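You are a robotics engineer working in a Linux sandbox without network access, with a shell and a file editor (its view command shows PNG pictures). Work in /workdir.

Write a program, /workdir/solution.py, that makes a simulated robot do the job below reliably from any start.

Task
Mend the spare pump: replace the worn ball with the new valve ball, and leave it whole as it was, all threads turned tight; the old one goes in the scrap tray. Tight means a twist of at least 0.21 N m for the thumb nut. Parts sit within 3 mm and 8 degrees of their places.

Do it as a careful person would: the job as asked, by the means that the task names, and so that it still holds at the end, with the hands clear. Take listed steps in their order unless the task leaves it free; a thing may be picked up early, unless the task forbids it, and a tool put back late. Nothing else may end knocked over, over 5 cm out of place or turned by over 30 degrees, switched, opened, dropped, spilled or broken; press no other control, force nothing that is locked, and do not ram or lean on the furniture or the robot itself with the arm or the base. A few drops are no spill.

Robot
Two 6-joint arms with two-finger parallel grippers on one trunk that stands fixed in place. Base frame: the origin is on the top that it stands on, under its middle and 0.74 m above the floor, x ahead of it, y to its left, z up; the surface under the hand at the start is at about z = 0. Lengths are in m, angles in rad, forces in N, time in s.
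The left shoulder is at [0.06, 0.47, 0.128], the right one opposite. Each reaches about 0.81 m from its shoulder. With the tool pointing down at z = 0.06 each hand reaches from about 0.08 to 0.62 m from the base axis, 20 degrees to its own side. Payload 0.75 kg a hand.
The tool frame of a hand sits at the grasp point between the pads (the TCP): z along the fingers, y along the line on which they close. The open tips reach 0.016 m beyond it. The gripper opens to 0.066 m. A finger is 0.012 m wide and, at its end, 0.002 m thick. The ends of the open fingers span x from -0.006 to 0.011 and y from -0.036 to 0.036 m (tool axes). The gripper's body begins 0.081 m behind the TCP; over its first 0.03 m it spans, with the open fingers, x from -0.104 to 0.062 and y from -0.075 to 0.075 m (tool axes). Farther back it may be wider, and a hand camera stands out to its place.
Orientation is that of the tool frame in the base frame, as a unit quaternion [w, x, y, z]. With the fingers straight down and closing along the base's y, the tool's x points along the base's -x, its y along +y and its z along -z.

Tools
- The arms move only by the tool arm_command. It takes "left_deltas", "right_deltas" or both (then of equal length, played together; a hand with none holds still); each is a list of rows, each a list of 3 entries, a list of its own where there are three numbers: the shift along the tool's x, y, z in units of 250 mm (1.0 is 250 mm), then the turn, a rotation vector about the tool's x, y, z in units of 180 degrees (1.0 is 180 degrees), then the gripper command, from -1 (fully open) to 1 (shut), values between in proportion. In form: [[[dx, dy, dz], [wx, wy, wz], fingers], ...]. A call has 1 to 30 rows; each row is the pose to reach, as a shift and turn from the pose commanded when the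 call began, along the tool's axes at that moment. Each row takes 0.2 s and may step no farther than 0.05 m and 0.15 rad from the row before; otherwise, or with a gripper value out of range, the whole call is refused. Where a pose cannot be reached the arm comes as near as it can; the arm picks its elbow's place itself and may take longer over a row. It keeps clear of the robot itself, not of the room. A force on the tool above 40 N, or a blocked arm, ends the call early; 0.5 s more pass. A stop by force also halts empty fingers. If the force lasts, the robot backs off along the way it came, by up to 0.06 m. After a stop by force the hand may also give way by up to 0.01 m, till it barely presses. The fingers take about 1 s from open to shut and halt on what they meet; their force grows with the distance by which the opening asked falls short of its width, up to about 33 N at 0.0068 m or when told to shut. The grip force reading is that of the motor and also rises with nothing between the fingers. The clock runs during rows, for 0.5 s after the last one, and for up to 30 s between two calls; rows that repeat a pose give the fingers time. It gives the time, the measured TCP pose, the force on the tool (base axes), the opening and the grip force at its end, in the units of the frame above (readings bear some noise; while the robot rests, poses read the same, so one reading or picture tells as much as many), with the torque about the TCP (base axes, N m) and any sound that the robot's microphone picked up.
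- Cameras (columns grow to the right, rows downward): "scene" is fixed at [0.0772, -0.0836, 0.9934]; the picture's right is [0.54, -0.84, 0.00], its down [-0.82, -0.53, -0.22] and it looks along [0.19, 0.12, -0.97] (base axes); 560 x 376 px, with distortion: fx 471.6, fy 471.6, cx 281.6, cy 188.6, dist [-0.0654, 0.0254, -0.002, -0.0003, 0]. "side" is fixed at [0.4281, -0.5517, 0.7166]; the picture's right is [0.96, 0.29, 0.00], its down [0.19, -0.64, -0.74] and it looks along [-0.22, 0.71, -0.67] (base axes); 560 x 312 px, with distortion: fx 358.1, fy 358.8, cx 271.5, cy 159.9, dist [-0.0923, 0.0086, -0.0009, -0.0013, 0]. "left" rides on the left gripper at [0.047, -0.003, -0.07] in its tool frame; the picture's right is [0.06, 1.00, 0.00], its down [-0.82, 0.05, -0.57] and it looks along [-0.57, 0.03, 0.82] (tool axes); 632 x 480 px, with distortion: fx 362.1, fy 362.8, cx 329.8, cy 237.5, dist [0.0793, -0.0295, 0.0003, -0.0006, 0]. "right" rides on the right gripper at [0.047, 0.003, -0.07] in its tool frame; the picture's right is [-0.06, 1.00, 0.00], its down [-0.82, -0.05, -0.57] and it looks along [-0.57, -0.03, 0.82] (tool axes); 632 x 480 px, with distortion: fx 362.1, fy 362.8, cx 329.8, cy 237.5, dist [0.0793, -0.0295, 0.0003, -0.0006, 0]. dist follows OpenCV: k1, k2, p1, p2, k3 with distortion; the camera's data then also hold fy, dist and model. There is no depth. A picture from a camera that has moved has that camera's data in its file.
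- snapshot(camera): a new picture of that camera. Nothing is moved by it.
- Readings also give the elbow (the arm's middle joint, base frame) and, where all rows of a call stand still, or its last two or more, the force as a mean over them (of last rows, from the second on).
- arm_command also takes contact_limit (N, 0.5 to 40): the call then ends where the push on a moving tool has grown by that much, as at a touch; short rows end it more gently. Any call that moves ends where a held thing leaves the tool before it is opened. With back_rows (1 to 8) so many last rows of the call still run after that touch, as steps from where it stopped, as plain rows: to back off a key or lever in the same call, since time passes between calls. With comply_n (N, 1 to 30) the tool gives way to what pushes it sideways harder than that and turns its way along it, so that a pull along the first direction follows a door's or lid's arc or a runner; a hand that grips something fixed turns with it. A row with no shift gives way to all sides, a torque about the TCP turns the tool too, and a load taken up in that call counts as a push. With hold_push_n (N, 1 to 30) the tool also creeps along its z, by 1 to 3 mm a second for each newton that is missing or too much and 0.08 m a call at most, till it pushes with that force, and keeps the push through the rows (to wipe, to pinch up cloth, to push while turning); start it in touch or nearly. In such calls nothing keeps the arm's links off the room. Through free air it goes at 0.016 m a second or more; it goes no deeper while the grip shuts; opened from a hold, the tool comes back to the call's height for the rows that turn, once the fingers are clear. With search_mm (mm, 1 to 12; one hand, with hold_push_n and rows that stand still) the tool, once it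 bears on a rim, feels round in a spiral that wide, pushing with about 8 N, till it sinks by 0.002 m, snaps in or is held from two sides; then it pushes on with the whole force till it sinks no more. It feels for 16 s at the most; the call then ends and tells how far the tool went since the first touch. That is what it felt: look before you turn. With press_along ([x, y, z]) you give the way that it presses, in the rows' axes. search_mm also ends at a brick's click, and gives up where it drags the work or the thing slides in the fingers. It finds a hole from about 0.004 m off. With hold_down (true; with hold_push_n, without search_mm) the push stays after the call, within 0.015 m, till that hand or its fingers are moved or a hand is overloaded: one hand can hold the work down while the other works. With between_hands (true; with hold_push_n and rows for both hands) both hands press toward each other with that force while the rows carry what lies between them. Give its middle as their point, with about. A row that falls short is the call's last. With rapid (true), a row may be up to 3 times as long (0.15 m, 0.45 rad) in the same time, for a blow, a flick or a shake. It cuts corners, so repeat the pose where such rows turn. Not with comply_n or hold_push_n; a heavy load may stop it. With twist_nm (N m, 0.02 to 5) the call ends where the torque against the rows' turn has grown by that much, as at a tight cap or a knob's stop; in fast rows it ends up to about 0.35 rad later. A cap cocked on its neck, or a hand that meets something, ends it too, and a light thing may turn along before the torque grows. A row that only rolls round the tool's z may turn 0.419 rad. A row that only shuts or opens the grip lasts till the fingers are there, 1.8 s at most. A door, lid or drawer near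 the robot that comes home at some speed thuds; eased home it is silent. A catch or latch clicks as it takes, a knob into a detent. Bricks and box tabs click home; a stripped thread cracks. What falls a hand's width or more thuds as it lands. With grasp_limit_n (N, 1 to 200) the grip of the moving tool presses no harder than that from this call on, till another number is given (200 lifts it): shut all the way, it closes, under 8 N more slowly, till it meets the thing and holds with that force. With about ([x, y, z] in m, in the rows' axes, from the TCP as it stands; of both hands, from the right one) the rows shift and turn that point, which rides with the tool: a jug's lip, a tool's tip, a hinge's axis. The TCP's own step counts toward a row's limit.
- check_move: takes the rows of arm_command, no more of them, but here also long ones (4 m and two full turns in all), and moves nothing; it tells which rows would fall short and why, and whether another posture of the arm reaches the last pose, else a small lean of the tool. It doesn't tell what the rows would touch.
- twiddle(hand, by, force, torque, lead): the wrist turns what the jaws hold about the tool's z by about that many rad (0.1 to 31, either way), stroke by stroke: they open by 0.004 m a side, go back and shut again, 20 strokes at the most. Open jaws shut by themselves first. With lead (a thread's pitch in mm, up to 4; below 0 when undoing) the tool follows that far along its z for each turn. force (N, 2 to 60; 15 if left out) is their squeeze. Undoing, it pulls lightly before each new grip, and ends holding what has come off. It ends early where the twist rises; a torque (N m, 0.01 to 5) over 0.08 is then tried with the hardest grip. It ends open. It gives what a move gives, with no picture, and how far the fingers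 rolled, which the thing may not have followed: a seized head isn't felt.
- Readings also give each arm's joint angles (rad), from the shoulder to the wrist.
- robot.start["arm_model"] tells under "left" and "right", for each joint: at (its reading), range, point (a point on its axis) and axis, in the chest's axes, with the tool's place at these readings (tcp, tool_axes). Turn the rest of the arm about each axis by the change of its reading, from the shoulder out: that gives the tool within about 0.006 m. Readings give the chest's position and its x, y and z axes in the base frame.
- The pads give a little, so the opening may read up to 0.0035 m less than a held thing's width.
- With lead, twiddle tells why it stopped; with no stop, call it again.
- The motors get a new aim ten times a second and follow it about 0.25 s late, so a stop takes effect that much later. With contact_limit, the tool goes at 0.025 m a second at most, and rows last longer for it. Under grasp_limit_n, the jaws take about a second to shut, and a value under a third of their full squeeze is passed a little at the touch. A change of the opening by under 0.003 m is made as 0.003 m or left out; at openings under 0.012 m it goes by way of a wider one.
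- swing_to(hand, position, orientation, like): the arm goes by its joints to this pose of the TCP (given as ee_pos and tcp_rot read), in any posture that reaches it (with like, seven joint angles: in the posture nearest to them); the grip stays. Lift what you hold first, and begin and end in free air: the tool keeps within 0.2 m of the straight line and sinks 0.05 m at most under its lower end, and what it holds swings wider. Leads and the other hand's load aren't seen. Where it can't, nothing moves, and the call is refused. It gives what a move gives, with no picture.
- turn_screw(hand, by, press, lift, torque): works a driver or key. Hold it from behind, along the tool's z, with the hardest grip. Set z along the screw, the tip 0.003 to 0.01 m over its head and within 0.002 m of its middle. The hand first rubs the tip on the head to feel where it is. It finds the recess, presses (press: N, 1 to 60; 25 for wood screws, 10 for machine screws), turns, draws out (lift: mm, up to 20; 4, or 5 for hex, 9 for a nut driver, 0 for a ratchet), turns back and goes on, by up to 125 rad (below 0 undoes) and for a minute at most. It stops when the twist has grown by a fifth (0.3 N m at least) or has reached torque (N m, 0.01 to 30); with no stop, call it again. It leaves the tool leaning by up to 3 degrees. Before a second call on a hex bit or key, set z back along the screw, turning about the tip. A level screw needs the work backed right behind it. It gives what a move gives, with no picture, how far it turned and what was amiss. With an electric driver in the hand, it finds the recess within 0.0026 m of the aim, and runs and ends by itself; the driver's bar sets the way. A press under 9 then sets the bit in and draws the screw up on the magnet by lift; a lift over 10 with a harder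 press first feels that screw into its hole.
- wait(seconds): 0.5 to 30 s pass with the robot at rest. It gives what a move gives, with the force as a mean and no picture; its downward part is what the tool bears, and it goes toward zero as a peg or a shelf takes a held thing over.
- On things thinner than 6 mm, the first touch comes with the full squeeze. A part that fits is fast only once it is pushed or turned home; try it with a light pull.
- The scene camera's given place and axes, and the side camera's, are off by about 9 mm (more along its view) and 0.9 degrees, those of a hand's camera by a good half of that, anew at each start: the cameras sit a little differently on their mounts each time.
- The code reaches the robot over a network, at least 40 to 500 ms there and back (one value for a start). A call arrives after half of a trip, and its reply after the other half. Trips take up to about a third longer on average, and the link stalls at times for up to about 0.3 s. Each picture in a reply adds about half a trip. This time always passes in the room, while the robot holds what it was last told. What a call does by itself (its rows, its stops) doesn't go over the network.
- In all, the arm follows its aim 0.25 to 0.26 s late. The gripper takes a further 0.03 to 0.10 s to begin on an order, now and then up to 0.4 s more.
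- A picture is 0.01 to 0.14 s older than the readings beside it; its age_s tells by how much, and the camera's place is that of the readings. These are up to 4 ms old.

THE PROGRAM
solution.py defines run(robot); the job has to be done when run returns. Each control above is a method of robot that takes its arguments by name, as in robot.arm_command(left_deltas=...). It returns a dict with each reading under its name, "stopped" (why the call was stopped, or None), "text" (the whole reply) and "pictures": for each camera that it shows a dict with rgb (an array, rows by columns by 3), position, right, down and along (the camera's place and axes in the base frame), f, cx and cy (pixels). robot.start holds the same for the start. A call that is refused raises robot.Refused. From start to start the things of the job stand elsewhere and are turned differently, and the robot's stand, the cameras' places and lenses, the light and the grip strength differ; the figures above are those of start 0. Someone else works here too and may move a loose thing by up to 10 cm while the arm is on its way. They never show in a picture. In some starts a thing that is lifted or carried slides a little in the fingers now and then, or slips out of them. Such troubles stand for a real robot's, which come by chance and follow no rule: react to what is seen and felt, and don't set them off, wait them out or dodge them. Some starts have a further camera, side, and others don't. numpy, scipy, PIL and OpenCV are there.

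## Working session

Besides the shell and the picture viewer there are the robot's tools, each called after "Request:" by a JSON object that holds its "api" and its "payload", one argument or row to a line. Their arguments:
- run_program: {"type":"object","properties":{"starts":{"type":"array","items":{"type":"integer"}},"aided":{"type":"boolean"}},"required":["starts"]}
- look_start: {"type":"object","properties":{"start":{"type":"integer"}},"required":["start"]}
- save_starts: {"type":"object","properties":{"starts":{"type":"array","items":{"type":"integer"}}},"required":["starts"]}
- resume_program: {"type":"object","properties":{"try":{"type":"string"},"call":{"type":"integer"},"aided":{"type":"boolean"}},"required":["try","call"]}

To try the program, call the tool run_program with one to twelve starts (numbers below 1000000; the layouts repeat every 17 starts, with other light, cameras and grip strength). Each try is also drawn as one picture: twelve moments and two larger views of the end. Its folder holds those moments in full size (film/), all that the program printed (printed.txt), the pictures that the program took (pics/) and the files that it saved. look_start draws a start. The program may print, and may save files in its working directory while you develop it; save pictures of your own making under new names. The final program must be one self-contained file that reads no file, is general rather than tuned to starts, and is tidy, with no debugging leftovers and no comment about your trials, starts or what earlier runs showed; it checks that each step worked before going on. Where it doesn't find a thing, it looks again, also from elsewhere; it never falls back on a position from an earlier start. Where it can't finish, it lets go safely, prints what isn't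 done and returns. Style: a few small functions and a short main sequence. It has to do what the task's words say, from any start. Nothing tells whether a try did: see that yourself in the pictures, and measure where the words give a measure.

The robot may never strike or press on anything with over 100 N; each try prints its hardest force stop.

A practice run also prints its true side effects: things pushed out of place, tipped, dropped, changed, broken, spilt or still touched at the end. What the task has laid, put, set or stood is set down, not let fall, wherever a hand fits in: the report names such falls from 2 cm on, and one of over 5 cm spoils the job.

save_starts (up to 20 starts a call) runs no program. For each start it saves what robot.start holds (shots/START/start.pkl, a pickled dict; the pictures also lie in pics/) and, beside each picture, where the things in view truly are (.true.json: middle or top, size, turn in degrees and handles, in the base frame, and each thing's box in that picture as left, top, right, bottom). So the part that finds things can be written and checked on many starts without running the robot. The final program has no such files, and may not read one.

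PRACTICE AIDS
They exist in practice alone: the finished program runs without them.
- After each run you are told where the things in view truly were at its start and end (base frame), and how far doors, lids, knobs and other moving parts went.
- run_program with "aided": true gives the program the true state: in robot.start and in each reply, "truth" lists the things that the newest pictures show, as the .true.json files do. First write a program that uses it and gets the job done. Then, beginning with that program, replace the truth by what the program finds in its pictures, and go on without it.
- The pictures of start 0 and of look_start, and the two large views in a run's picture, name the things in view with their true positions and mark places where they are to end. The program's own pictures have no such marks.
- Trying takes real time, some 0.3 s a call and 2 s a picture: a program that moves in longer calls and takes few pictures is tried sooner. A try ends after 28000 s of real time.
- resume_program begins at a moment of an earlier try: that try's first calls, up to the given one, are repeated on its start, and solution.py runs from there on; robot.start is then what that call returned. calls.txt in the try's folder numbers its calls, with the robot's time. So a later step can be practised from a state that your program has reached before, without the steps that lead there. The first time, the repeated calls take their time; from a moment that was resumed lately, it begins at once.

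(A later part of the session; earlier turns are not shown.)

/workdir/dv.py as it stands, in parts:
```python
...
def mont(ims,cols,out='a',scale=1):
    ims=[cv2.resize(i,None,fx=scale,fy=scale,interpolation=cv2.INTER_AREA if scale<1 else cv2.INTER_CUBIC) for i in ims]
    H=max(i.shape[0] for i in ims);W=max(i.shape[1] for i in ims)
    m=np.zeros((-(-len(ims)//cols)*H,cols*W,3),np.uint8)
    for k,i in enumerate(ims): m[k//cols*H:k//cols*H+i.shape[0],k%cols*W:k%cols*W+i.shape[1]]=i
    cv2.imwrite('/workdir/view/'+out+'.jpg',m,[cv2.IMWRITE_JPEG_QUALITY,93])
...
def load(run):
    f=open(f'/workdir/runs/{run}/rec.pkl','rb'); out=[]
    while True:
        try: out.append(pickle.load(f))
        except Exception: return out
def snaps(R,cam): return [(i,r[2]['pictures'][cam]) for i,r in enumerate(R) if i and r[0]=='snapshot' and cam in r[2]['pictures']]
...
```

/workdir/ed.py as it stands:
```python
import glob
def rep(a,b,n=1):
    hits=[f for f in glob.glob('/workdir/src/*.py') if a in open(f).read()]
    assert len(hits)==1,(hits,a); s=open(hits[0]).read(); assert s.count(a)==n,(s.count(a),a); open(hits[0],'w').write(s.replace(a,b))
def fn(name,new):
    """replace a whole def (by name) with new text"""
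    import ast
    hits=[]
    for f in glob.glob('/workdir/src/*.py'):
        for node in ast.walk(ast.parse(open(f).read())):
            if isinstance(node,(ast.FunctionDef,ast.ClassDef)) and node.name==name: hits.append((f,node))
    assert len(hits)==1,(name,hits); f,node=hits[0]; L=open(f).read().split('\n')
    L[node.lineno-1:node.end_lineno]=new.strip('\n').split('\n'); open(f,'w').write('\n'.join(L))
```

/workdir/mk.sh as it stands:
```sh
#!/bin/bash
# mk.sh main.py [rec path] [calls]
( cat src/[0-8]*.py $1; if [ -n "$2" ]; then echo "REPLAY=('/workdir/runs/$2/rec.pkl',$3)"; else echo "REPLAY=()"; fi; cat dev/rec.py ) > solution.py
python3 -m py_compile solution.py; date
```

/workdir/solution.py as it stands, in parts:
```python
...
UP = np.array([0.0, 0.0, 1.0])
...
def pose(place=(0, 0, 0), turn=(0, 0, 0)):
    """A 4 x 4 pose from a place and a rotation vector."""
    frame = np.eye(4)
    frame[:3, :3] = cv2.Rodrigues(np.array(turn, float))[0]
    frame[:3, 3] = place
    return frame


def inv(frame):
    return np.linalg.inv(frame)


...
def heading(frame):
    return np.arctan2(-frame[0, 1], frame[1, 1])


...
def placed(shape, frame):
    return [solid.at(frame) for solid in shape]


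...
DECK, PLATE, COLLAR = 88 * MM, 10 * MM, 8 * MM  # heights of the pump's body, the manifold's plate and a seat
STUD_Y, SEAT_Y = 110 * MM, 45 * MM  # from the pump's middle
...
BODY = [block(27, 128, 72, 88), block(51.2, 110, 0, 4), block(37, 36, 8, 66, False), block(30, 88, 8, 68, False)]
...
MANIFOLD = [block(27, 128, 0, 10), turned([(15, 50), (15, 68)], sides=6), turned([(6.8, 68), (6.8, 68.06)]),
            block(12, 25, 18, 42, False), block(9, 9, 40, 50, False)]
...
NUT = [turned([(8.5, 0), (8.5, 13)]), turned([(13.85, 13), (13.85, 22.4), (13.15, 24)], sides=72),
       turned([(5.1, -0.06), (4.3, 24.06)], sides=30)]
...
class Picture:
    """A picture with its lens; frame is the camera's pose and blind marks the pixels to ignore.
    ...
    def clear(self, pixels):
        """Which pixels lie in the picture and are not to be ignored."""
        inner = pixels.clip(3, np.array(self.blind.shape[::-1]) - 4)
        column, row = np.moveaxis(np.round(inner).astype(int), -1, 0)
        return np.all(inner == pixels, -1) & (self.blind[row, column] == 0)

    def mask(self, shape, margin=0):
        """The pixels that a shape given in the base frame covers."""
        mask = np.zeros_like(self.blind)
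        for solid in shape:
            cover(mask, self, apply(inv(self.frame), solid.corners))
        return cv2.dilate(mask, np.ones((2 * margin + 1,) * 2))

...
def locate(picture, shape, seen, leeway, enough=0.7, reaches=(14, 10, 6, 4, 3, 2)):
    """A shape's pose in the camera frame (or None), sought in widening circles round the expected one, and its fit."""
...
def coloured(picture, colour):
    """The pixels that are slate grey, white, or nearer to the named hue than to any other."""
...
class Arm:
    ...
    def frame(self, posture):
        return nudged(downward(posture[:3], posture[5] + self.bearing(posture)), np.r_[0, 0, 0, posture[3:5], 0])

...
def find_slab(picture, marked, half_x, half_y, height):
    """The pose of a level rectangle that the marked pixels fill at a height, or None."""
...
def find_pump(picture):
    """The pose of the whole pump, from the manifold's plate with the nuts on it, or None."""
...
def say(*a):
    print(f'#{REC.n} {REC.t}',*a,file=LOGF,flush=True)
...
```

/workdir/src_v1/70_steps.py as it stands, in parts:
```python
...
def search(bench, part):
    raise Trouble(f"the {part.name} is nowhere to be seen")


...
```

```bash
cd /workdir && ./lg.sh 031_start235 0 20 zzz 150 | head -30; cat src/30_vision.py; cp runs/031_start235/pics/008_scene.png view/b.png
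```

```text
#5 mount 0.6724137931034483
#6 mount 0.9847328244274809
#7 fit 21 0.47
#7 fit 21 0.53
#7 fit 21 0.53
#7 fit 21 0.53
#8 fit 21 0.32
#8 fit 21 0.36
#8 fit 21 0.36
#8 fit 21 0.36
#12 fit 21 0.64
#14 fit 31 0.87
#14 err left 2.3,1.3,-5.4 0.4,0.0,0.9
#14 pump [0.1811 -0.0401] -0.023439145438834456
#16 plan left nut left 6.8 [-0. -0. -4.]
#18 fit 31 0.89
#18 err left -0.6,-0.3,-6.9 0.4,0.0,0.9
#18 fit 3 0.8
#18 spot left nut [0. 110.3 98.9] tilt [-0.2 -0.3] yaw 0.0
#20 fit 31 0.9
#20 err left -0.6,-0.0,-6.7 0.4,0.1,0.9
#20 fit 3 0.8
#20 spot left nut [0.1 110.4 98.9] tilt [-0.5 -0.4] yaw 0.0
#20 settle 1.5,1.0,-17.9 0.1,-0.6,-0.4 l z162.9 lag -2,-1,3 f 2,-0,2 tq 0.02 w 40.9


# ---------------------------------------------------------------- pictures

BORDER = 35  # pixels of padding round an edge map


class Picture:
    """A picture with its lens; frame is the camera's pose and blind marks the pixels to ignore.

    hue holds the log ratios of red to green and of green to blue, less those of the table (the cast).
    """

    def __init__(self, data, cast=None):
        self.rgb = np.asarray(data["rgb"], np.float32)[..., :3]
        self.lens = np.array([[data["f"], 0, data["cx"]], [0, data.get("fy", data["f"]), data["cy"]], [0, 0, 1]])
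        self.dist = np.array(data.get("dist", np.zeros(5)), float)
        self.frame = pose(data["position"], Rotation.from_matrix(
            np.array([data["right"], data["down"], data["along"]]).T).as_rotvec())
        self.blind = np.zeros(self.rgb.shape[:2], np.uint8)
        self.tone = np.log(cv2.GaussianBlur(self.rgb, (0, 0), 0.7) + max(30, 0.6 * np.median(self.rgb)))
        hue = -np.diff(np.log(cv2.GaussianBlur(self.rgb, (0, 0), 0.8) + 4))
        self.cast = np.median(hue[self.rgb[..., 1] >= np.median(self.rgb[..., 1])], 0) if cast is None else cast
        glare = self.rgb[..., :1] > 243
        self.hue = (hue - self.cast) * np.where(glare, np.float32(1.8), np.float32(1))

    def pixels(self, points):
        """Where points given in the camera's frame show."""
        x, y = np.moveaxis((points[..., :2] / np.maximum(points[..., 2:], 1e-3)).clip(-1.3, 1.3), -1, 0)
        k1, k2, p1, p2, k3 = self.dist
        r = x * x + y * y
        bulge = 1 + r * (k1 + r * (k2 + r * k3))
        bent = np.stack([x * bulge + 2 * p1 * x * y + p2 * (r + 2 * x * x),
                         y * bulge + 2 * p2 * x * y + p1 * (r + 2 * y * y)], -1)
        return bent * np.diag(self.lens)[:2] + self.lens[:2, 2]

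    def shows_at(self, points):
        """Where points given in the base frame show."""
        return self.pixels(apply(inv(self.frame), points))

    def rays(self, pixels):
        flat = cv2.undistortPoints(np.reshape(pixels, (-1, 1, 2)).astype(float), self.lens, self.dist)[:, 0]
        return unit(np.c_[flat, np.ones(len(flat))]) @ self.frame[:3, :3].T

    def on_level(self, pixels, height):
        """The points at a given height that pixels show."""
        rays = self.rays(pixels)
        return self.frame[:3, 3] + rays * (height - self.frame[2, 3]) / np.minimum(rays[:, 2:], -0.01)

    def clear(self, pixels):
        """Which pixels lie in the picture and are not to be ignored."""
        inner = pixels.clip(3, np.array(self.blind.shape[::-1]) - 4)
        column, row = np.moveaxis(np.round(inner).astype(int), -1, 0)
        return np.all(inner == pixels, -1) & (self.blind[row, column] == 0)

    def mask(self, shape, margin=0):
        """The pixels that a shape given in the base frame covers."""
        mask = np.zeros_like(self.blind)
        for solid in shape:
            cover(mask, self, apply(inv(self.frame), solid.corners))
        return cv2.dilate(mask, np.ones((2 * margin + 1,) * 2))

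    def without(self, shape, margin=4):
        """The same picture with a shape's pixels ignored as well."""
        other = copy.copy(self)
        other.blind = self.blind | self.mask(shape, margin)
        return other

    def edges_across(self, pixels, normals, reach):
        """Offsets along the normals at which edges lie, and their strengths from 0 to 1."""
        steps = np.arange(-reach - 2, reach + 2.1)
        line = pixels[:, None] + steps[:, None] * normals[:, None]
        aside = (normals[:, ::-1] * (1, -1))[:, None]
        tone = np.mean([sample(self.tone, line + k * aside) for k in (-1.5, 0, 1.5)], 0)
        slope = contrast(tone[:, 2:] - tone[:, :-2])
        before, here, after = slope[:, :-2], slope[:, 1:-1], slope[:, 2:]
        offsets = steps[2:-2] + ((after - before) / np.maximum(4 * here - 2 * before - 2 * after, 1e-9)).clip(-1, 1)
        return offsets, np.where((here >= before) & (here > after), edginess(here), 0)


def sample(image, pixels):
    return cv2.remap(image, pixels.astype(np.float32), None, cv2.INTER_LINEAR, borderMode=cv2.BORDER_REPLICATE)


def contrast(change):
    """The size of a change of tone; hue counts for more than brightness."""
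    grey = change.mean(-1)
    return np.sqrt(grey ** 2 + 2 * np.sum((change - grey[..., None]) ** 2, -1))


def edginess(slope):
    excess = np.maximum(slope - 0.012, 0)
    return excess / (excess + 0.04)


def traced(picture, points, along, seen):
    """For edge points of a thing at the pose seen (camera frame): those in view, their pixels and normals."""
    pixels = picture.pixels(apply(seen, points))
    run = picture.pixels(apply(seen, points + along * 1e-4)) - pixels
    keep = picture.clear(pixels)
    return points[keep], pixels[keep], unit(run[keep])[:, ::-1] * (1, -1)


def fit_edges(picture, edges, seen, leeway, reaches=(10, 6, 3, 2), prior=None):
    """Move a thing's pose in the camera frame till its edges lie on the picture's.

    edges(eye) gives its edge points; leeway is how far it may be from the prior along and about its own axes.
    Returns the pose and the share of the edge points that found an edge.
    """
    prior = seen if prior is None else prior
    stiffness = np.diag(np.array(leeway, float) ** -2)
    share = 0.0
    for reach in reaches:
        points, pixels, normals = traced(picture, *edges(inv(seen)[:3, 3]), seen)
        if len(points) < 12:
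            return seen, 0.0
        offsets, strengths = picture.edges_across(pixels, normals, reach)

        def shifts(frame):
            return np.sum((picture.pixels(apply(frame, points)) - pixels) * normals, 1)

        slopes = np.array([shifts(seen @ pose(d[:3], d[3:])) for d in np.eye(6) * 1e-5]).T / 1e-5
        for spread in np.array([0.6, 0.45, 0.35, 0.3]) * reach:
            misses = offsets - shifts(seen)[:, None]
            votes = strengths / (1 + (misses / spread) ** 2 / 2) ** 2
            best = np.arange(len(votes)), (votes * strengths).argmax(1)
            weighted = slopes.T * votes[best] / (2 * spread) ** 2
            change = np.linalg.solve(weighted @ slopes + stiffness,
                                     weighted @ misses[best] + stiffness @ gap(np.eye(4), inv(seen) @ prior))
            seen = seen @ pose(change[:3], change[3:])
        share = np.mean((strengths[best] > 0.15) & (np.abs(misses[best]) < 1.2))
    return seen, share


def edge_maps(picture):
    """Half-size maps of the picture's edges, one for each of twelve directions."""
    down, right = np.gradient(cv2.pyrDown(picture.tone), axis=(0, 1))
    maps = []
    for slant in np.arange(12) * np.pi / 12:
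        across = contrast(right * np.cos(slant) + down * np.sin(slant))
        along = contrast(down * np.cos(slant) - right * np.sin(slant))
        found = edginess(2 * (across - 2 * along)) * (picture.blind[::2, ::2] == 0)
        maps.append(np.pad(cv2.GaussianBlur(cv2.dilate(found, np.ones((3, 3))), (0, 0), 1), BORDER))
    return maps


def shifted_guesses(picture, maps, edges, seen, reach, count):
    """The poses, shifted across the view by up to reach pixels, at which a thing's edges meet most edges."""
    points, pixels, normals = traced(picture, *edges(inv(seen)[:3, 3]), seen)
    if len(points) < 12:
        return []
    span = reach // 2
    score = np.zeros((2 * span + 1,) * 2)
    bins = np.round(np.arctan2(normals[:, 1], normals[:, 0]) * 12 / np.pi).astype(int) % 12
    for (u, v), k in zip(np.round(pixels / 2).astype(int) + BORDER, bins):
        score += maps[k][v - span:v + span + 1, u - span:u + span + 1]
    peaks = np.argwhere(score == cv2.dilate(score, np.ones((7, 7))))
    peaks = peaks[np.argsort(-score[tuple(peaks.T)])[:count]]
    scale = 2 * np.median(apply(seen, points)[:, 2]) / picture.lens[0, 0]
    return [pose(((u - span) * scale, (v - span) * scale, 0)) @ seen for v, u in peaks]


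def finger_edges(opening):
    """Points on the three straight lines of each finger's outline, in the tool frame."""
    lines = [((8.2, 3.2, 14.1), (16.0, 18.4, -23.4), 25), ((5.8, 0, 16.5), (-0.9, 0, 16.6), 12),
             ((-2.9, 0.2, 14.6), (-15.4, 3.5, -21.4), 30)]
    points = np.vstack([np.linspace(a, b, count) for a, b, count in lines]) * MM + (0, opening / 2, 0)
    along = np.vstack([[unit(np.subtract(b, a))] * count for a, b, count in lines])
    return np.vstack([points, points * (1, -1, 1)]), np.vstack([along, along * (1, -1, 1)])


def finger_mask(picture, mount, opening):
    """The pixels that the fingers cover, with a margin."""
    tip = [(7.7, 0, 16.6), (7.7, 2.2, 16.6), (-2.2, 0, 16.6), (-2.2, 2.2, 16.6)]
    middle = [(17, 4, -28), (17, 20.5, -28), (-18, 4, -28), (-18, 20.5, -28)]
    root = [(21, 5, -42), (21, 34, -42), (-30, 5, -68), (10, 40, -68), (10, 5, -68)]
    mask = np.zeros_like(picture.blind)
    for corners in (tip + middle, middle + root):
        for side in (1, -1):
            points = (np.array(corners) * MM + (0, opening / 2, 0)) * (1, side, 1)
            cover(mask, picture, apply(inv(mount), points))
    return cv2.dilate(mask, np.ones((9, 9)))


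def cover(mask, picture, corners):
    """Mark the pixels of the convex body with these corners (camera frame)."""
    if len(corners) < 12:
        corners = np.linspace(corners[:, None], corners[None], 30).reshape(-1, 3)
    corners = corners[corners[:, 2] > 0.75 * np.abs(corners[:, :2]).max(1)]
    if len(corners):
        cv2.fillConvexPoly(mask, cv2.convexHull(np.round(picture.pixels(corners)).astype(np.int32)), 255)


def camera_mount(picture, nominal, opening):
    """The camera's pose on the hand, from the outline of the dark open fingers, and how well it fits."""
    grey = picture.rgb.mean(2)
    dark = np.percentile(grey, 20)
    tone = picture.tone
    picture.tone = np.dstack([cv2.GaussianBlur(grey, (0, 0), 0.7).clip(1.7 * dark) / np.median(grey)] * 3)

    def edges(_):
        return finger_edges(opening)

    maps = edge_maps(picture)
    fits = [fit_edges(picture, edges, guess, [0.01] * 3 + [0.006] * 3, (20, 12, 6, 3, 2), inv(nominal))
            for depth in (-0.008, 0, 0.008)
            for guess in shifted_guesses(picture, maps, edges, pose((0, 0, depth)) @ inv(nominal), 50, 2)]
    picture.tone = tone
    seen, share = max(fits, key=lambda fit: fit[1])
    return inv(seen), share


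def locate(picture, shape, seen, leeway, enough=0.7, reaches=(14, 10, 6, 4, 3, 2)):
    """A shape's pose in the camera frame (or None), sought in widening circles round the expected one, and its fit."""
    def edges(eye):
        return outline(shape, eye)

    def rounds():
        maps, pivot = edge_maps(picture), pose(apply(inv(seen), (0, 0, 0.1)))
        shifts = (0, 2 * leeway[0], -2 * leeway[0]) if leeway[0] > 0.015 else [0]
        turns = [1.4 * way * turn for turn in np.diag(leeway[3:])[[2, 0, 1]] for way in (1, -1) if size(turn) > 0.03]
        for turn, y, x in itertools.product([np.zeros(3), *turns], shifts, shifts):
            guess = seen @ pivot @ pose((x, y, 0), turn) @ inv(pivot)
            yield shifted_guesses(picture, maps, edges, guess, 70, 2 if turn.any() else 3)

    best = near = fit_edges(picture, edges, seen, leeway, reaches)
    DEBUG(picture, shape, *best, None)  #D
    for guesses in rounds() if near[1] < enough else ():
        fits = [fit_edges(picture, edges, guess, leeway, reaches, seen) for guess in guesses]
        best = max([best, *fits], key=lambda fit: fit[1])
        DEBUG(picture, shape, *best, None)  #D
        if best[1] >= enough:
            break
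    bonus = 0.13 if shape is BALL else 0  # anything round behind a ball is easily taken for it
    return next((fit for fit in (near, best) if fit[1] >= max(0.56, best[1] - bonus)), (None, 0.0))


HUES = {"table": (0, 0), "carton": (0.16, 0.22), "wood": (0.31, 0.3), "brass": (0.17, 0.5),
        "green": (-0.7, 0.52), "red": (1.0, 0.02), "blue": (-0.6, -0.3)}
TINTS = {"slate": (0.01, -0.09), "white": (0.055, 0.015)}


def coloured(picture, colour):
    """The pixels that are slate grey, white, or nearer to the named hue than to any other."""
    grey = picture.rgb.mean(2)
    if colour == "slate":
        marked = (picture.hue[..., 1] < -0.04) & (picture.hue[..., 0] > -0.15) & (grey > 0.45 * np.median(grey))
    elif colour == "white":
        marked = cv2.GaussianBlur(grey, (0, 0), 1) > 1.08 * cv2.medianBlur(np.uint8(grey), 75)
    else:
        nearest = np.argmin([size(picture.hue - np.float32(hue)) for hue in HUES.values()], 0)
        marked = nearest == list(HUES).index(colour)
    return marked & (picture.blind == 0)


def looks(picture, shape, colour):
    """Whether most of what shows of a shape given in the base frame has a colour, glare and mirrored red aside."""
    hues = picture.hue[(picture.mask(shape) > picture.blind) & (picture.rgb.min(2) < 228)]
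    own, hue = hues[hues[:, 0] < 0.65 * HUES["red"][0]], (HUES | TINTS)[colour]
    return len(own) > len(hues) / 4 and size(np.median(own, 0) - hue) < 0.015 + 0.45 * size(hue)


def patches(picture, colour, height, least, most):
    """The middles of the patches of a colour that lie at a height and whose area is in a range (cm2), largest first."""
    found = []
    for contour in cv2.findContours(coloured(picture, colour).astype(np.uint8), cv2.RETR_LIST, 1)[0]:
        rim = np.concatenate([contour + corner for corner in itertools.product((-0.5, 0.5), repeat=2)])
        points = picture.on_level(rim, height)[:, :2].astype(np.float32)
        area = cv2.contourArea(cv2.convexHull(points)) * 1e4
        if least < area < most and cv2.contourArea(contour, oriented=True) <= 0:
            found.append((area, cv2.minAreaRect(points)[0]))
    return [np.array([*middle, height]) for _, middle in sorted(found, reverse=True)]
```

```bash
cd /workdir && ls runs/031_start235/pics | grep png | head -12; python3 - <<'E'
import cv2,numpy as np,glob
F=sorted(glob.glob('runs/031_start235/pics/0[01]*.png'))
F=[f for f in F if '/000' not in f][:6]
ims=[cv2.resize(cv2.imread(f),(560,400)) for f in F]
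cv2.imwrite('view/a.jpg',np.vstack([np.hstack(ims[:3]),np.hstack(ims[3:])]))
E
```

```text
000_left.png
000_right.png
000_scene.png
000_side.png
006_left.png
007_right.png
008_scene.png
009_side.png
012_left.png
014_left.png
017_left.png
020_scene.png
```

View /workdir/view/a.jpg

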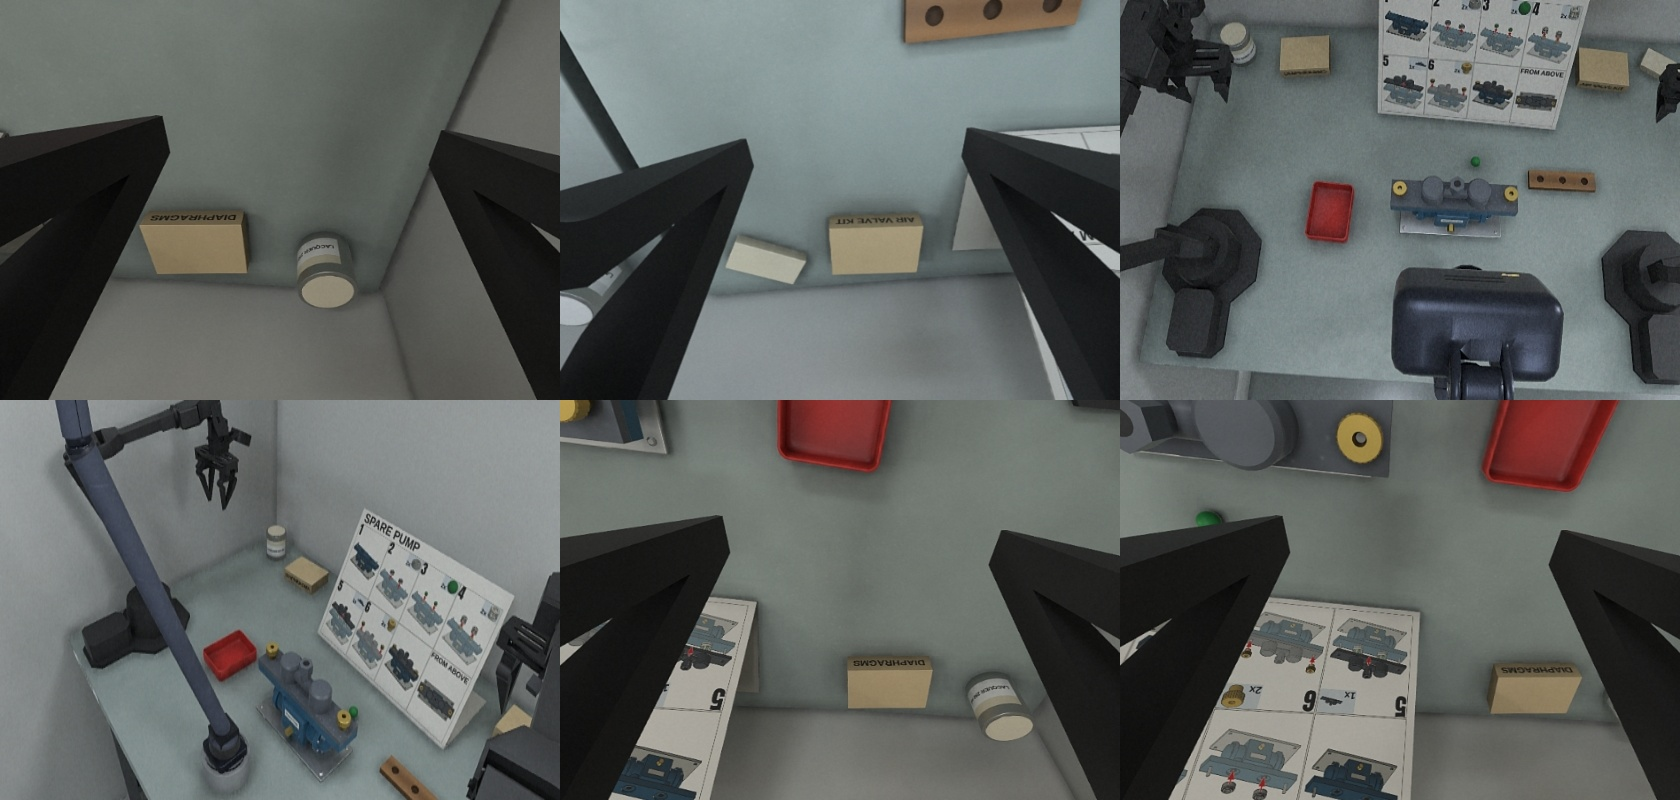

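```bash
cd /workdir && cat dv.py | head -40; ls shots | wc -l; cat > t61.py <<'E'
import solution as S, numpy as np, cv2, sys, glob
from dv import load,snaps
S.DEBUG=lambda p,sh,f,s,i: print('  fit',round(s,2),(p.frame@f)[:3,3].round(3),round(np.degrees(S.heading(p.frame@f))))
R=load('031_start235'); ims=[]
for c in ('scene','side'):
    p=S.Picture(snaps(R,c)[0][1]); m=S.coloured(p,'slate')|S.coloured(p,'brass')
    f=S.find_slab(p,m,.027,.128,.098); print(c,p.frame[:3,3],f[:3,3],np.degrees(S.heading(f)))
    S.find_pump(p); im=p.rgb[...,::-1].copy(); im[m]=im[m]*.5+(127,0,127); ims.append(cv2.resize(im,(700,500)))
cv2.imwrite('view/a.jpg',np.hstack(ims))
E
python3 t61.py
```

```text
import glob,pickle,time,sys,os
for f in sorted(glob.glob('/workdir/src/[0-8]*.py')): exec(compile(open(f).read(),f,'exec'))
np.set_printoptions(precision=4, suppress=True, linewidth=200)
def nominal(side):
    s=1 if side=='left' else -1
    return pose((0.047,-0.0029*s,-0.07),(0,0,-0.06*s))@pose(turn=(0,-np.radians(35),0))@pose(turn=(0,0,np.pi/2))
def T_of(p,R):
    T=np.eye(4);T[:3,:3]=R;T[:3,3]=p;return T
def draw(pic,items,scale=1,mask=False):
    im=cv2.resize(pic.rgb[...,::-1].clip(0,255).astype(np.uint8),None,fx=scale,fy=scale,interpolation=cv2.INTER_CUBIC)
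    for k,(shape,seen) in enumerate(items):
        e=outline(shape,inv(seen)[:3,3]) if isinstance(shape,list) else shape
        for u,v in traced(pic,*e,seen)[1]: cv2.circle(im,(int(round(((u+.5)*scale-.5)*4)),int(round(((v+.5)*scale-.5)*4))),4,[(0,0,255),(255,0,255),(0,255,0),(255,255,0)][k%4],-1,cv2.LINE_AA,2)
    if mask: cv2.drawContours(im,[(c*scale).astype(np.int32) for c in cv2.findContours(pic.blind,cv2.RETR_LIST,cv2.CHAIN_APPROX_SIMPLE)[0]],-1,(0,255,255),1)
    return im
def mont(ims,cols,out='a',scale=1):
    ims=[cv2.resize(i,None,fx=scale,fy=scale,interpolation=cv2.INTER_AREA if scale<1 else cv2.INTER_CUBIC) for i in ims]
    H=max(i.shape[0] for i in ims);W=max(i.shape[1] for i in ims)
    m=np.zeros((-(-len(ims)//cols)*H,cols*W,3),np.uint8)
    for k,i in enumerate(ims): m[k//cols*H:k//cols*H+i.shape[0],k%cols*W:k%cols*W+i.shape[1]]=i
    cv2.imwrite('/workdir/view/'+out+'.jpg',m,[cv2.IMWRITE_JPEG_QUALITY,93])
def g6(d): return f"{(d[:3]*1000).round(1)}mm {np.degrees(d[3:]).round(2)}deg"
def load(run):
    f=open(f'/workdir/runs/{run}/rec.pkl','rb'); out=[]
    while True:
        try: out.append(pickle.load(f))
        except Exception: return out
def snaps(R,cam): return [(i,r[2]['pictures'][cam]) for i,r in enumerate(R) if i and r[0]=='snapshot' and cam in r[2]['pictures']]
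def DEBUG(*a): pass
57
scene [-0.1563  0.0373  0.9846] [-0.045 -0.09   0.   ] -0.0
  fit 0.47 [-0.047 -0.086 -0.   ] 3
  fit 0.53 [ 0.002 -0.067  0.024] 1
  fit 0.53 [ 0.002 -0.067  0.024] 1
  fit 0.53 [ 0.002 -0.067  0.024] 1
side [-0.2797 -0.4768  0.7069] [0.055 0.355 0.   ] -10.0
  fit 0.32 [ 0.056  0.358 -0.003] -7
  fit 0.36 [ 0.119  0.224 -0.092] -11
  fit 0.36 [ 0.119  0.224 -0.092] -11
  fit 0.36 [ 0.119  0.224 -0.092] -11[ WARN:0@4.155] global loadsave.cpp:1063 imwrite_ Unsupported depth image for selected encoder is fallbacked to CV_8U.
```

Request:
{"api": "save_starts", "payload": {
  "starts": [1000,1001,1002,1003,1004,1005,1006,1007,1008,1009,1010,1011,1012,1013,1014,1015,1016,1017,1018,1019]
}}

```text
shots/1000: start.pkl, pics/000_scene.true.json, pics/000_right.true.json, pics/000_left.true.json, pics/000_side.true.json
shots/1001: start.pkl, pics/000_scene.true.json, pics/000_right.true.json, pics/000_left.true.json, pics/000_side.true.json
shots/1002: start.pkl, pics/000_scene.true.json, pics/000_right.true.json, pics/000_left.true.json, pics/000_side.true.json
shots/1003: start.pkl, pics/000_scene.true.json, pics/000_right.true.json, pics/000_left.true.json, pics/000_side.true.json
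shots/1004: start.pkl, pics/000_scene.true.json, pics/000_right.true.json, pics/000_left.true.json, pics/000_side.true.json
shots/1005: start.pkl, pics/000_scene.true.json, pics/000_right.true.json, pics/000_left.true.json, pics/000_side.true.json
shots/1006: start.pkl, pics/000_scene.true.json, pics/000_right.true.json, pics/000_left.true.json, pics/000_side.true.json
shots/1007: start.pkl, pics/000_scene.true.json, pics/000_right.true.json, pics/000_left.true.json, pics/000_side.true.json
shots/1008: start.pkl, pics/000_scene.true.json, pics/000_right.true.json, pics/000_left.true.json, pics/000_side.true.json
shots/1009: start.pkl, pics/000_scene.true.json, pics/000_right.true.json, pics/000_left.true.json, pics/000_side.true.json
shots/1010: start.pkl, pics/000_scene.true.json, pics/000_right.true.json, pics/000_left.true.json, pics/000_side.true.json
shots/1011: start.pkl, pics/000_scene.true.json, pics/000_right.true.json, pics/000_left.true.json, pics/000_side.true.json
shots/1012: start.pkl, pics/000_scene.true.json, pics/000_right.true.json, pics/000_left.true.json, pics/000_side.true.json
shots/1013: start.pkl, pics/000_scene.true.json, pics/000_right.true.json, pics/000_left.true.json, pics/000_side.true.json
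shots/1014: start.pkl, pics/000_scene.true.json, pics/000_right.true.json, pics/000_left.true.json, pics/000_side.true.json
shots/1015: start.pkl, pics/000_scene.true.json, pics/000_right.true.json, pics/000_left.true.json, pics/000_side.true.json
shots/1016: start.pkl, pics/000_scene.true.json, pics/000_right.true.json, pics/000_left.true.json, pics/000_side.true.json
shots/1017: start.pkl, pics/000_scene.true.json, pics/000_right.true.json, pics/000_left.true.json, pics/000_side.true.json
shots/1018: start.pkl, pics/000_scene.true.json, pics/000_right.true.json, pics/000_left.true.json, pics/000_side.true.json
shots/1019: start.pkl, pics/000_scene.true.json, pics/000_right.true.json, pics/000_left.true.json, pics/000_side.true.json
```

```bash
cd /workdir; cat > t62.py <<'E'
import glob,json,re,numpy as np,cv2
from dv import mont
D={}
for f in glob.glob('shots/*/pics/000_scene.json')+glob.glob('runs/*/pics/000_scene.json'):
    s=int(re.search(r'(\d+)/pics',f)[1]); 
    if 'runs/' in f and 'start' not in f: continue
    D.setdefault(s,(json.load(open(f)),f))
P={s:np.array(d['position']) for s,(d,f) in D.items()}
A=np.array(list(P.values())); print(len(A),np.percentile(A,[0,5,25,50,75,95,100],axis=0).round(2))
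o=sorted(P,key=lambda s:P[s][0]); print([(s,*P[s].round(2).tolist()) for s in o[:24]])
ims=[]
for s in o[:20]:
    im=cv2.resize(cv2.imread(D[s][1].replace('.json','.png')),(340,240)); cv2.putText(im,str(s),(4,18),0,.6,(0,255,255),2); ims.append(im)
mont(ims,5)
E
python3 t62.py
```

```text
191 [[-0.29 -0.33  0.95]
 [-0.16 -0.2   0.97]
 [-0.07 -0.09  0.99]
 [-0.01  0.04  1.02]
 [ 0.06  0.13  1.08]
 [ 0.34  0.23  1.33]
 [ 0.52  0.33  1.41]]
[(168, -0.29, 0.15, 1.38), (162, -0.23, 0.07, 1.3), (230, -0.22, -0.03, 1.41), (219, -0.2, 0.03, 1.03), (32, -0.18, -0.08, 1.05), (239, -0.18, 0.13, 1.28), (166, -0.17, 0.27, 1.29), (121, -0.17, -0.12, 1.28), (201, -0.16, 0.07, 0.98), (235, -0.16, 0.04, 0.98), (54, -0.15, 0.2, 1.31), (207, -0.15, 0.16, 1.3), (38, -0.14, 0.28, 1.28), (222, -0.14, 0.18, 1.29), (4, -0.13, 0.17, 1.3), (1015, -0.13, 0.16, 0.99), (151, -0.13, -0.02, 1.06), (8, -0.13, -0.26, 1.29), (33, -0.13, 0.22, 1.06), (1001, -0.13, -0.09, 1.08), (247, -0.13, 0.14, 1.33), (124, -0.12, -0.11, 1.08), (22, -0.12, 0.12, 0.98), (221, -0.11, -0.11, 1.3)]
```

View /workdir/view/a.jpg

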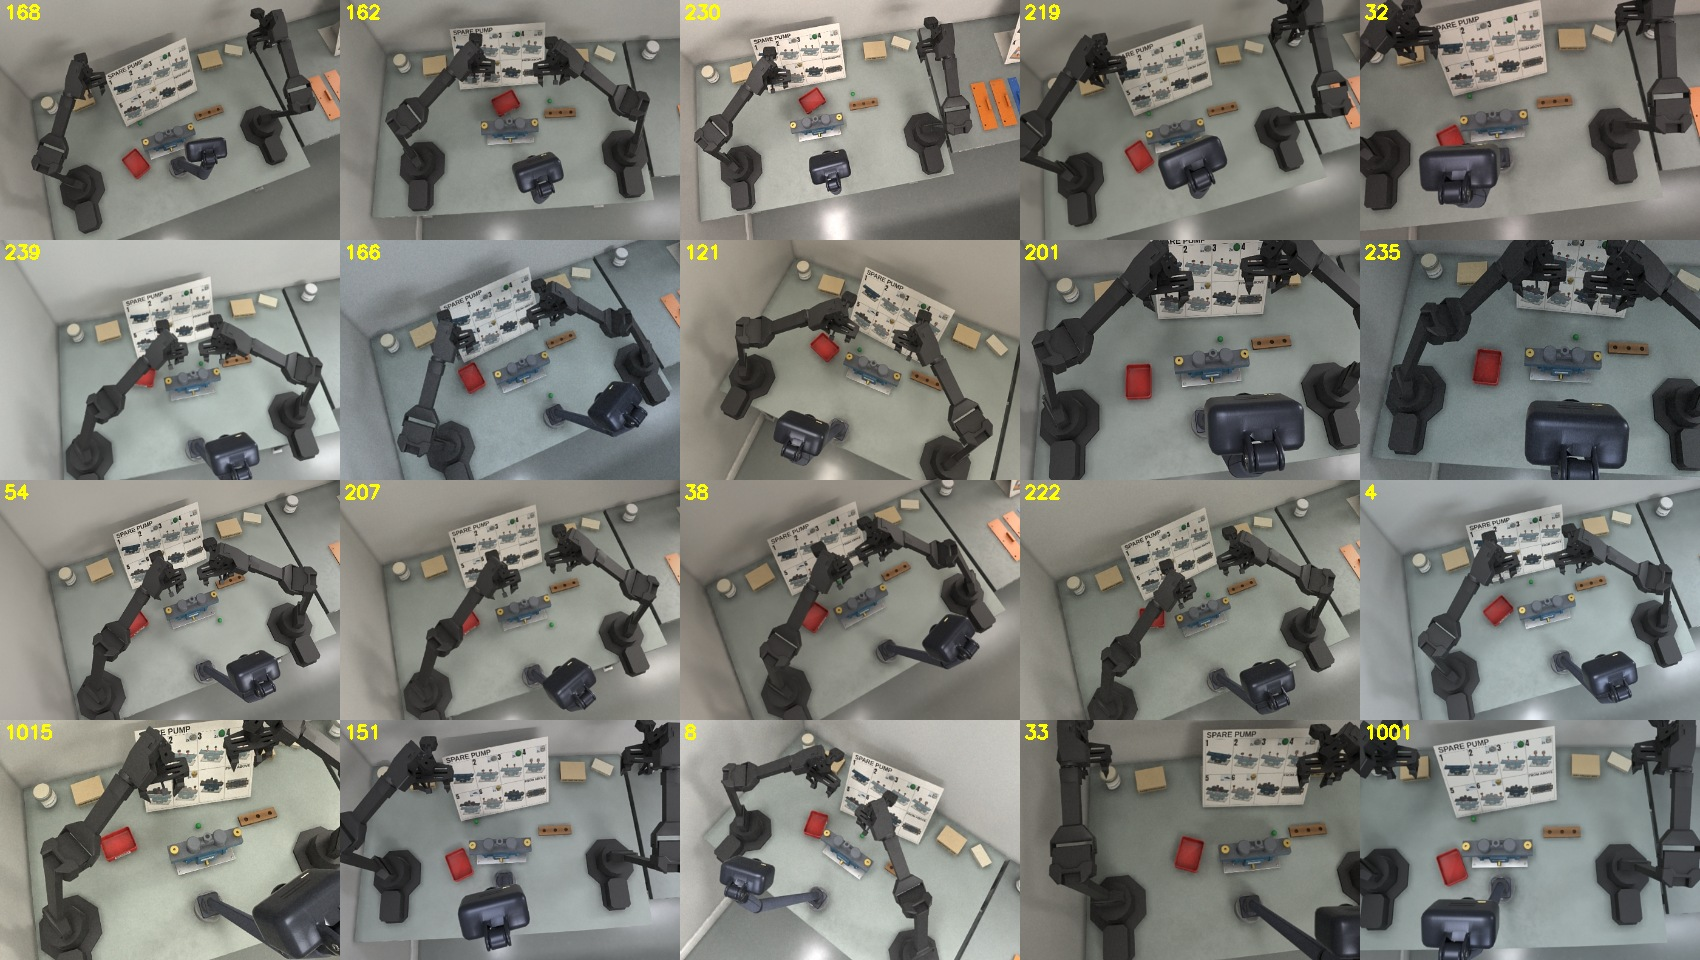

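```bash
cd /workdir && python3 - <<'E'
from ed import *
fn('find_pump','''
def find_pump(picture):
    """The pose of the whole pump, from the manifold's plate with the nuts on it, or None."""
    nuts = [solid for y in (STUD_Y, -STUD_Y) for solid in placed(NUT, pose((0, y, DECK + PLATE)))]
    whole, leeway = BODY + placed(MANIFOLD, pose(UP * DECK)) + nuts, (0.01, 0.01, 0.01, 0.005, 0.005, 0.1)
    slate, brass = coloured(picture, "slate"), coloured(picture, "brass")
    for _ in range(4):
        frame = find_slab(picture, slate | brass, 0.027, 0.128, DECK + PLATE)
        if frame is None:
            break
        seen, _ = locate(picture, whole, inv(picture.frame) @ frame, leeway, 0.6, (4, 3, 2, 2))
        if seen is not None: say('brass', brass[picture.mask(placed(nuts, picture.frame @ seen)) > 0].mean())  #D
        if seen is not None and np.any(brass & picture.mask(placed(nuts, picture.frame @ seen))):
            return picture.frame @ seen
        slate &= picture.mask(placed(whole, frame), 4) == 0
    return None
''')
E
./mk.sh dev/m1.py; cat > t63.py <<'E'
import solution as S, numpy as np, cv2, sys, glob, json, re
D={}
for f in sorted(glob.glob('runs/*_start*/pics/00[1-9]_scene.png')): D[int(re.search(r'start(\d+)',f)[1])]=f
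for f in sorted(glob.glob('shots/*/pics/000_scene.png')): D.setdefault(int(f.split('/')[1]),f)
T={}
for f in glob.glob('shots/*/pics/000_scene.true.json'):
    t=json.load(open(f)); t=t if isinstance(t,list) else t.get('things',t)
    for x in t:
        if x['name']=='manifold': T[int(f.split('/')[1])%17]=np.array(x['centre'][:2])
log=[]; S.DEBUG=lambda p,sh,f,s,i: log.append(round(float(s),2)); B=[]; S.say=lambda *a: B.append(round(float(a[1]),2))
out=[]
for s in sorted(D)[int(sys.argv[1])::2]:
    d=json.load(open(D[s].replace('.png','.json'))); d['rgb']=cv2.imread(D[s])[...,::-1]; log.clear(); B.clear()
    f=S.find_pump(S.Picture(d)); e=None if f is None else round(1000*np.linalg.norm(f[:2,3]-T[s%17]))
    if f is None or e>50 or len(log)>2 or log[-1]<.63 or B[-1]<.3: print(s,D[s],e,log,B,flush=True)
    if f is not None: out.append((e,log[-1],B[-1]))
print(len(out),np.percentile(out,[0,5,50,95,100],axis=0).T)
E
(OMP_NUM_THREADS=1 python3 t63.py 0 > /tmp/a.out 2>&1 & OMP_NUM_THREADS=1 python3 t63.py 1 > /tmp/b.out 2>&1; wait); cat /tmp/a.out /tmp/b.out
```

```text
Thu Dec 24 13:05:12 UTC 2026
154 runs/018_start154/pics/008_scene.png 4 [0.89] [0.19]
201 runs/026_start201/pics/008_scene.png 6 [0.37, 0.42, 0.42, 0.42, 0.8] [0.66]
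219 runs/029_start219/pics/007_scene.png 17 [0.37, 0.57, 0.57, 0.82] [0.61]
223 runs/030_start223/pics/008_scene.png 7 [0.86] [0.24]
235 runs/031_start235/pics/008_scene.png 8 [0.47, 0.53, 0.53, 0.53, 0.82] [0.68]
1005 shots/1005/pics/000_scene.png None [] []
95 [[ 0.     4.7   14.    28.3   38.   ]
 [ 0.75   0.797  0.83   0.9    0.93 ]
 [ 0.19   0.449  0.62   0.7    0.75 ]]
13 runs/028_start13/pics/007_scene.png 4 [0.51, 0.51, 0.81] [0.31]
104 runs/037_start104/pics/008_scene.png 4 [0.88] [0.21]
112 runs/037_start112/pics/008_scene.png 12 [0.86] [0.28]
120 runs/014_start120/pics/008_scene.png 19 [0.92] [0.19]
210 runs/026_start210/pics/008_scene.png 20 [0.88] [0.27]
226 runs/030_start226/pics/008_scene.png 14 [0.83] [0.26]
95 [[ 2.     4.    14.    31.3   43.   ]
 [ 0.75   0.787  0.83   0.88   0.92 ]
 [ 0.19   0.301  0.64   0.69   0.7  ]]
```

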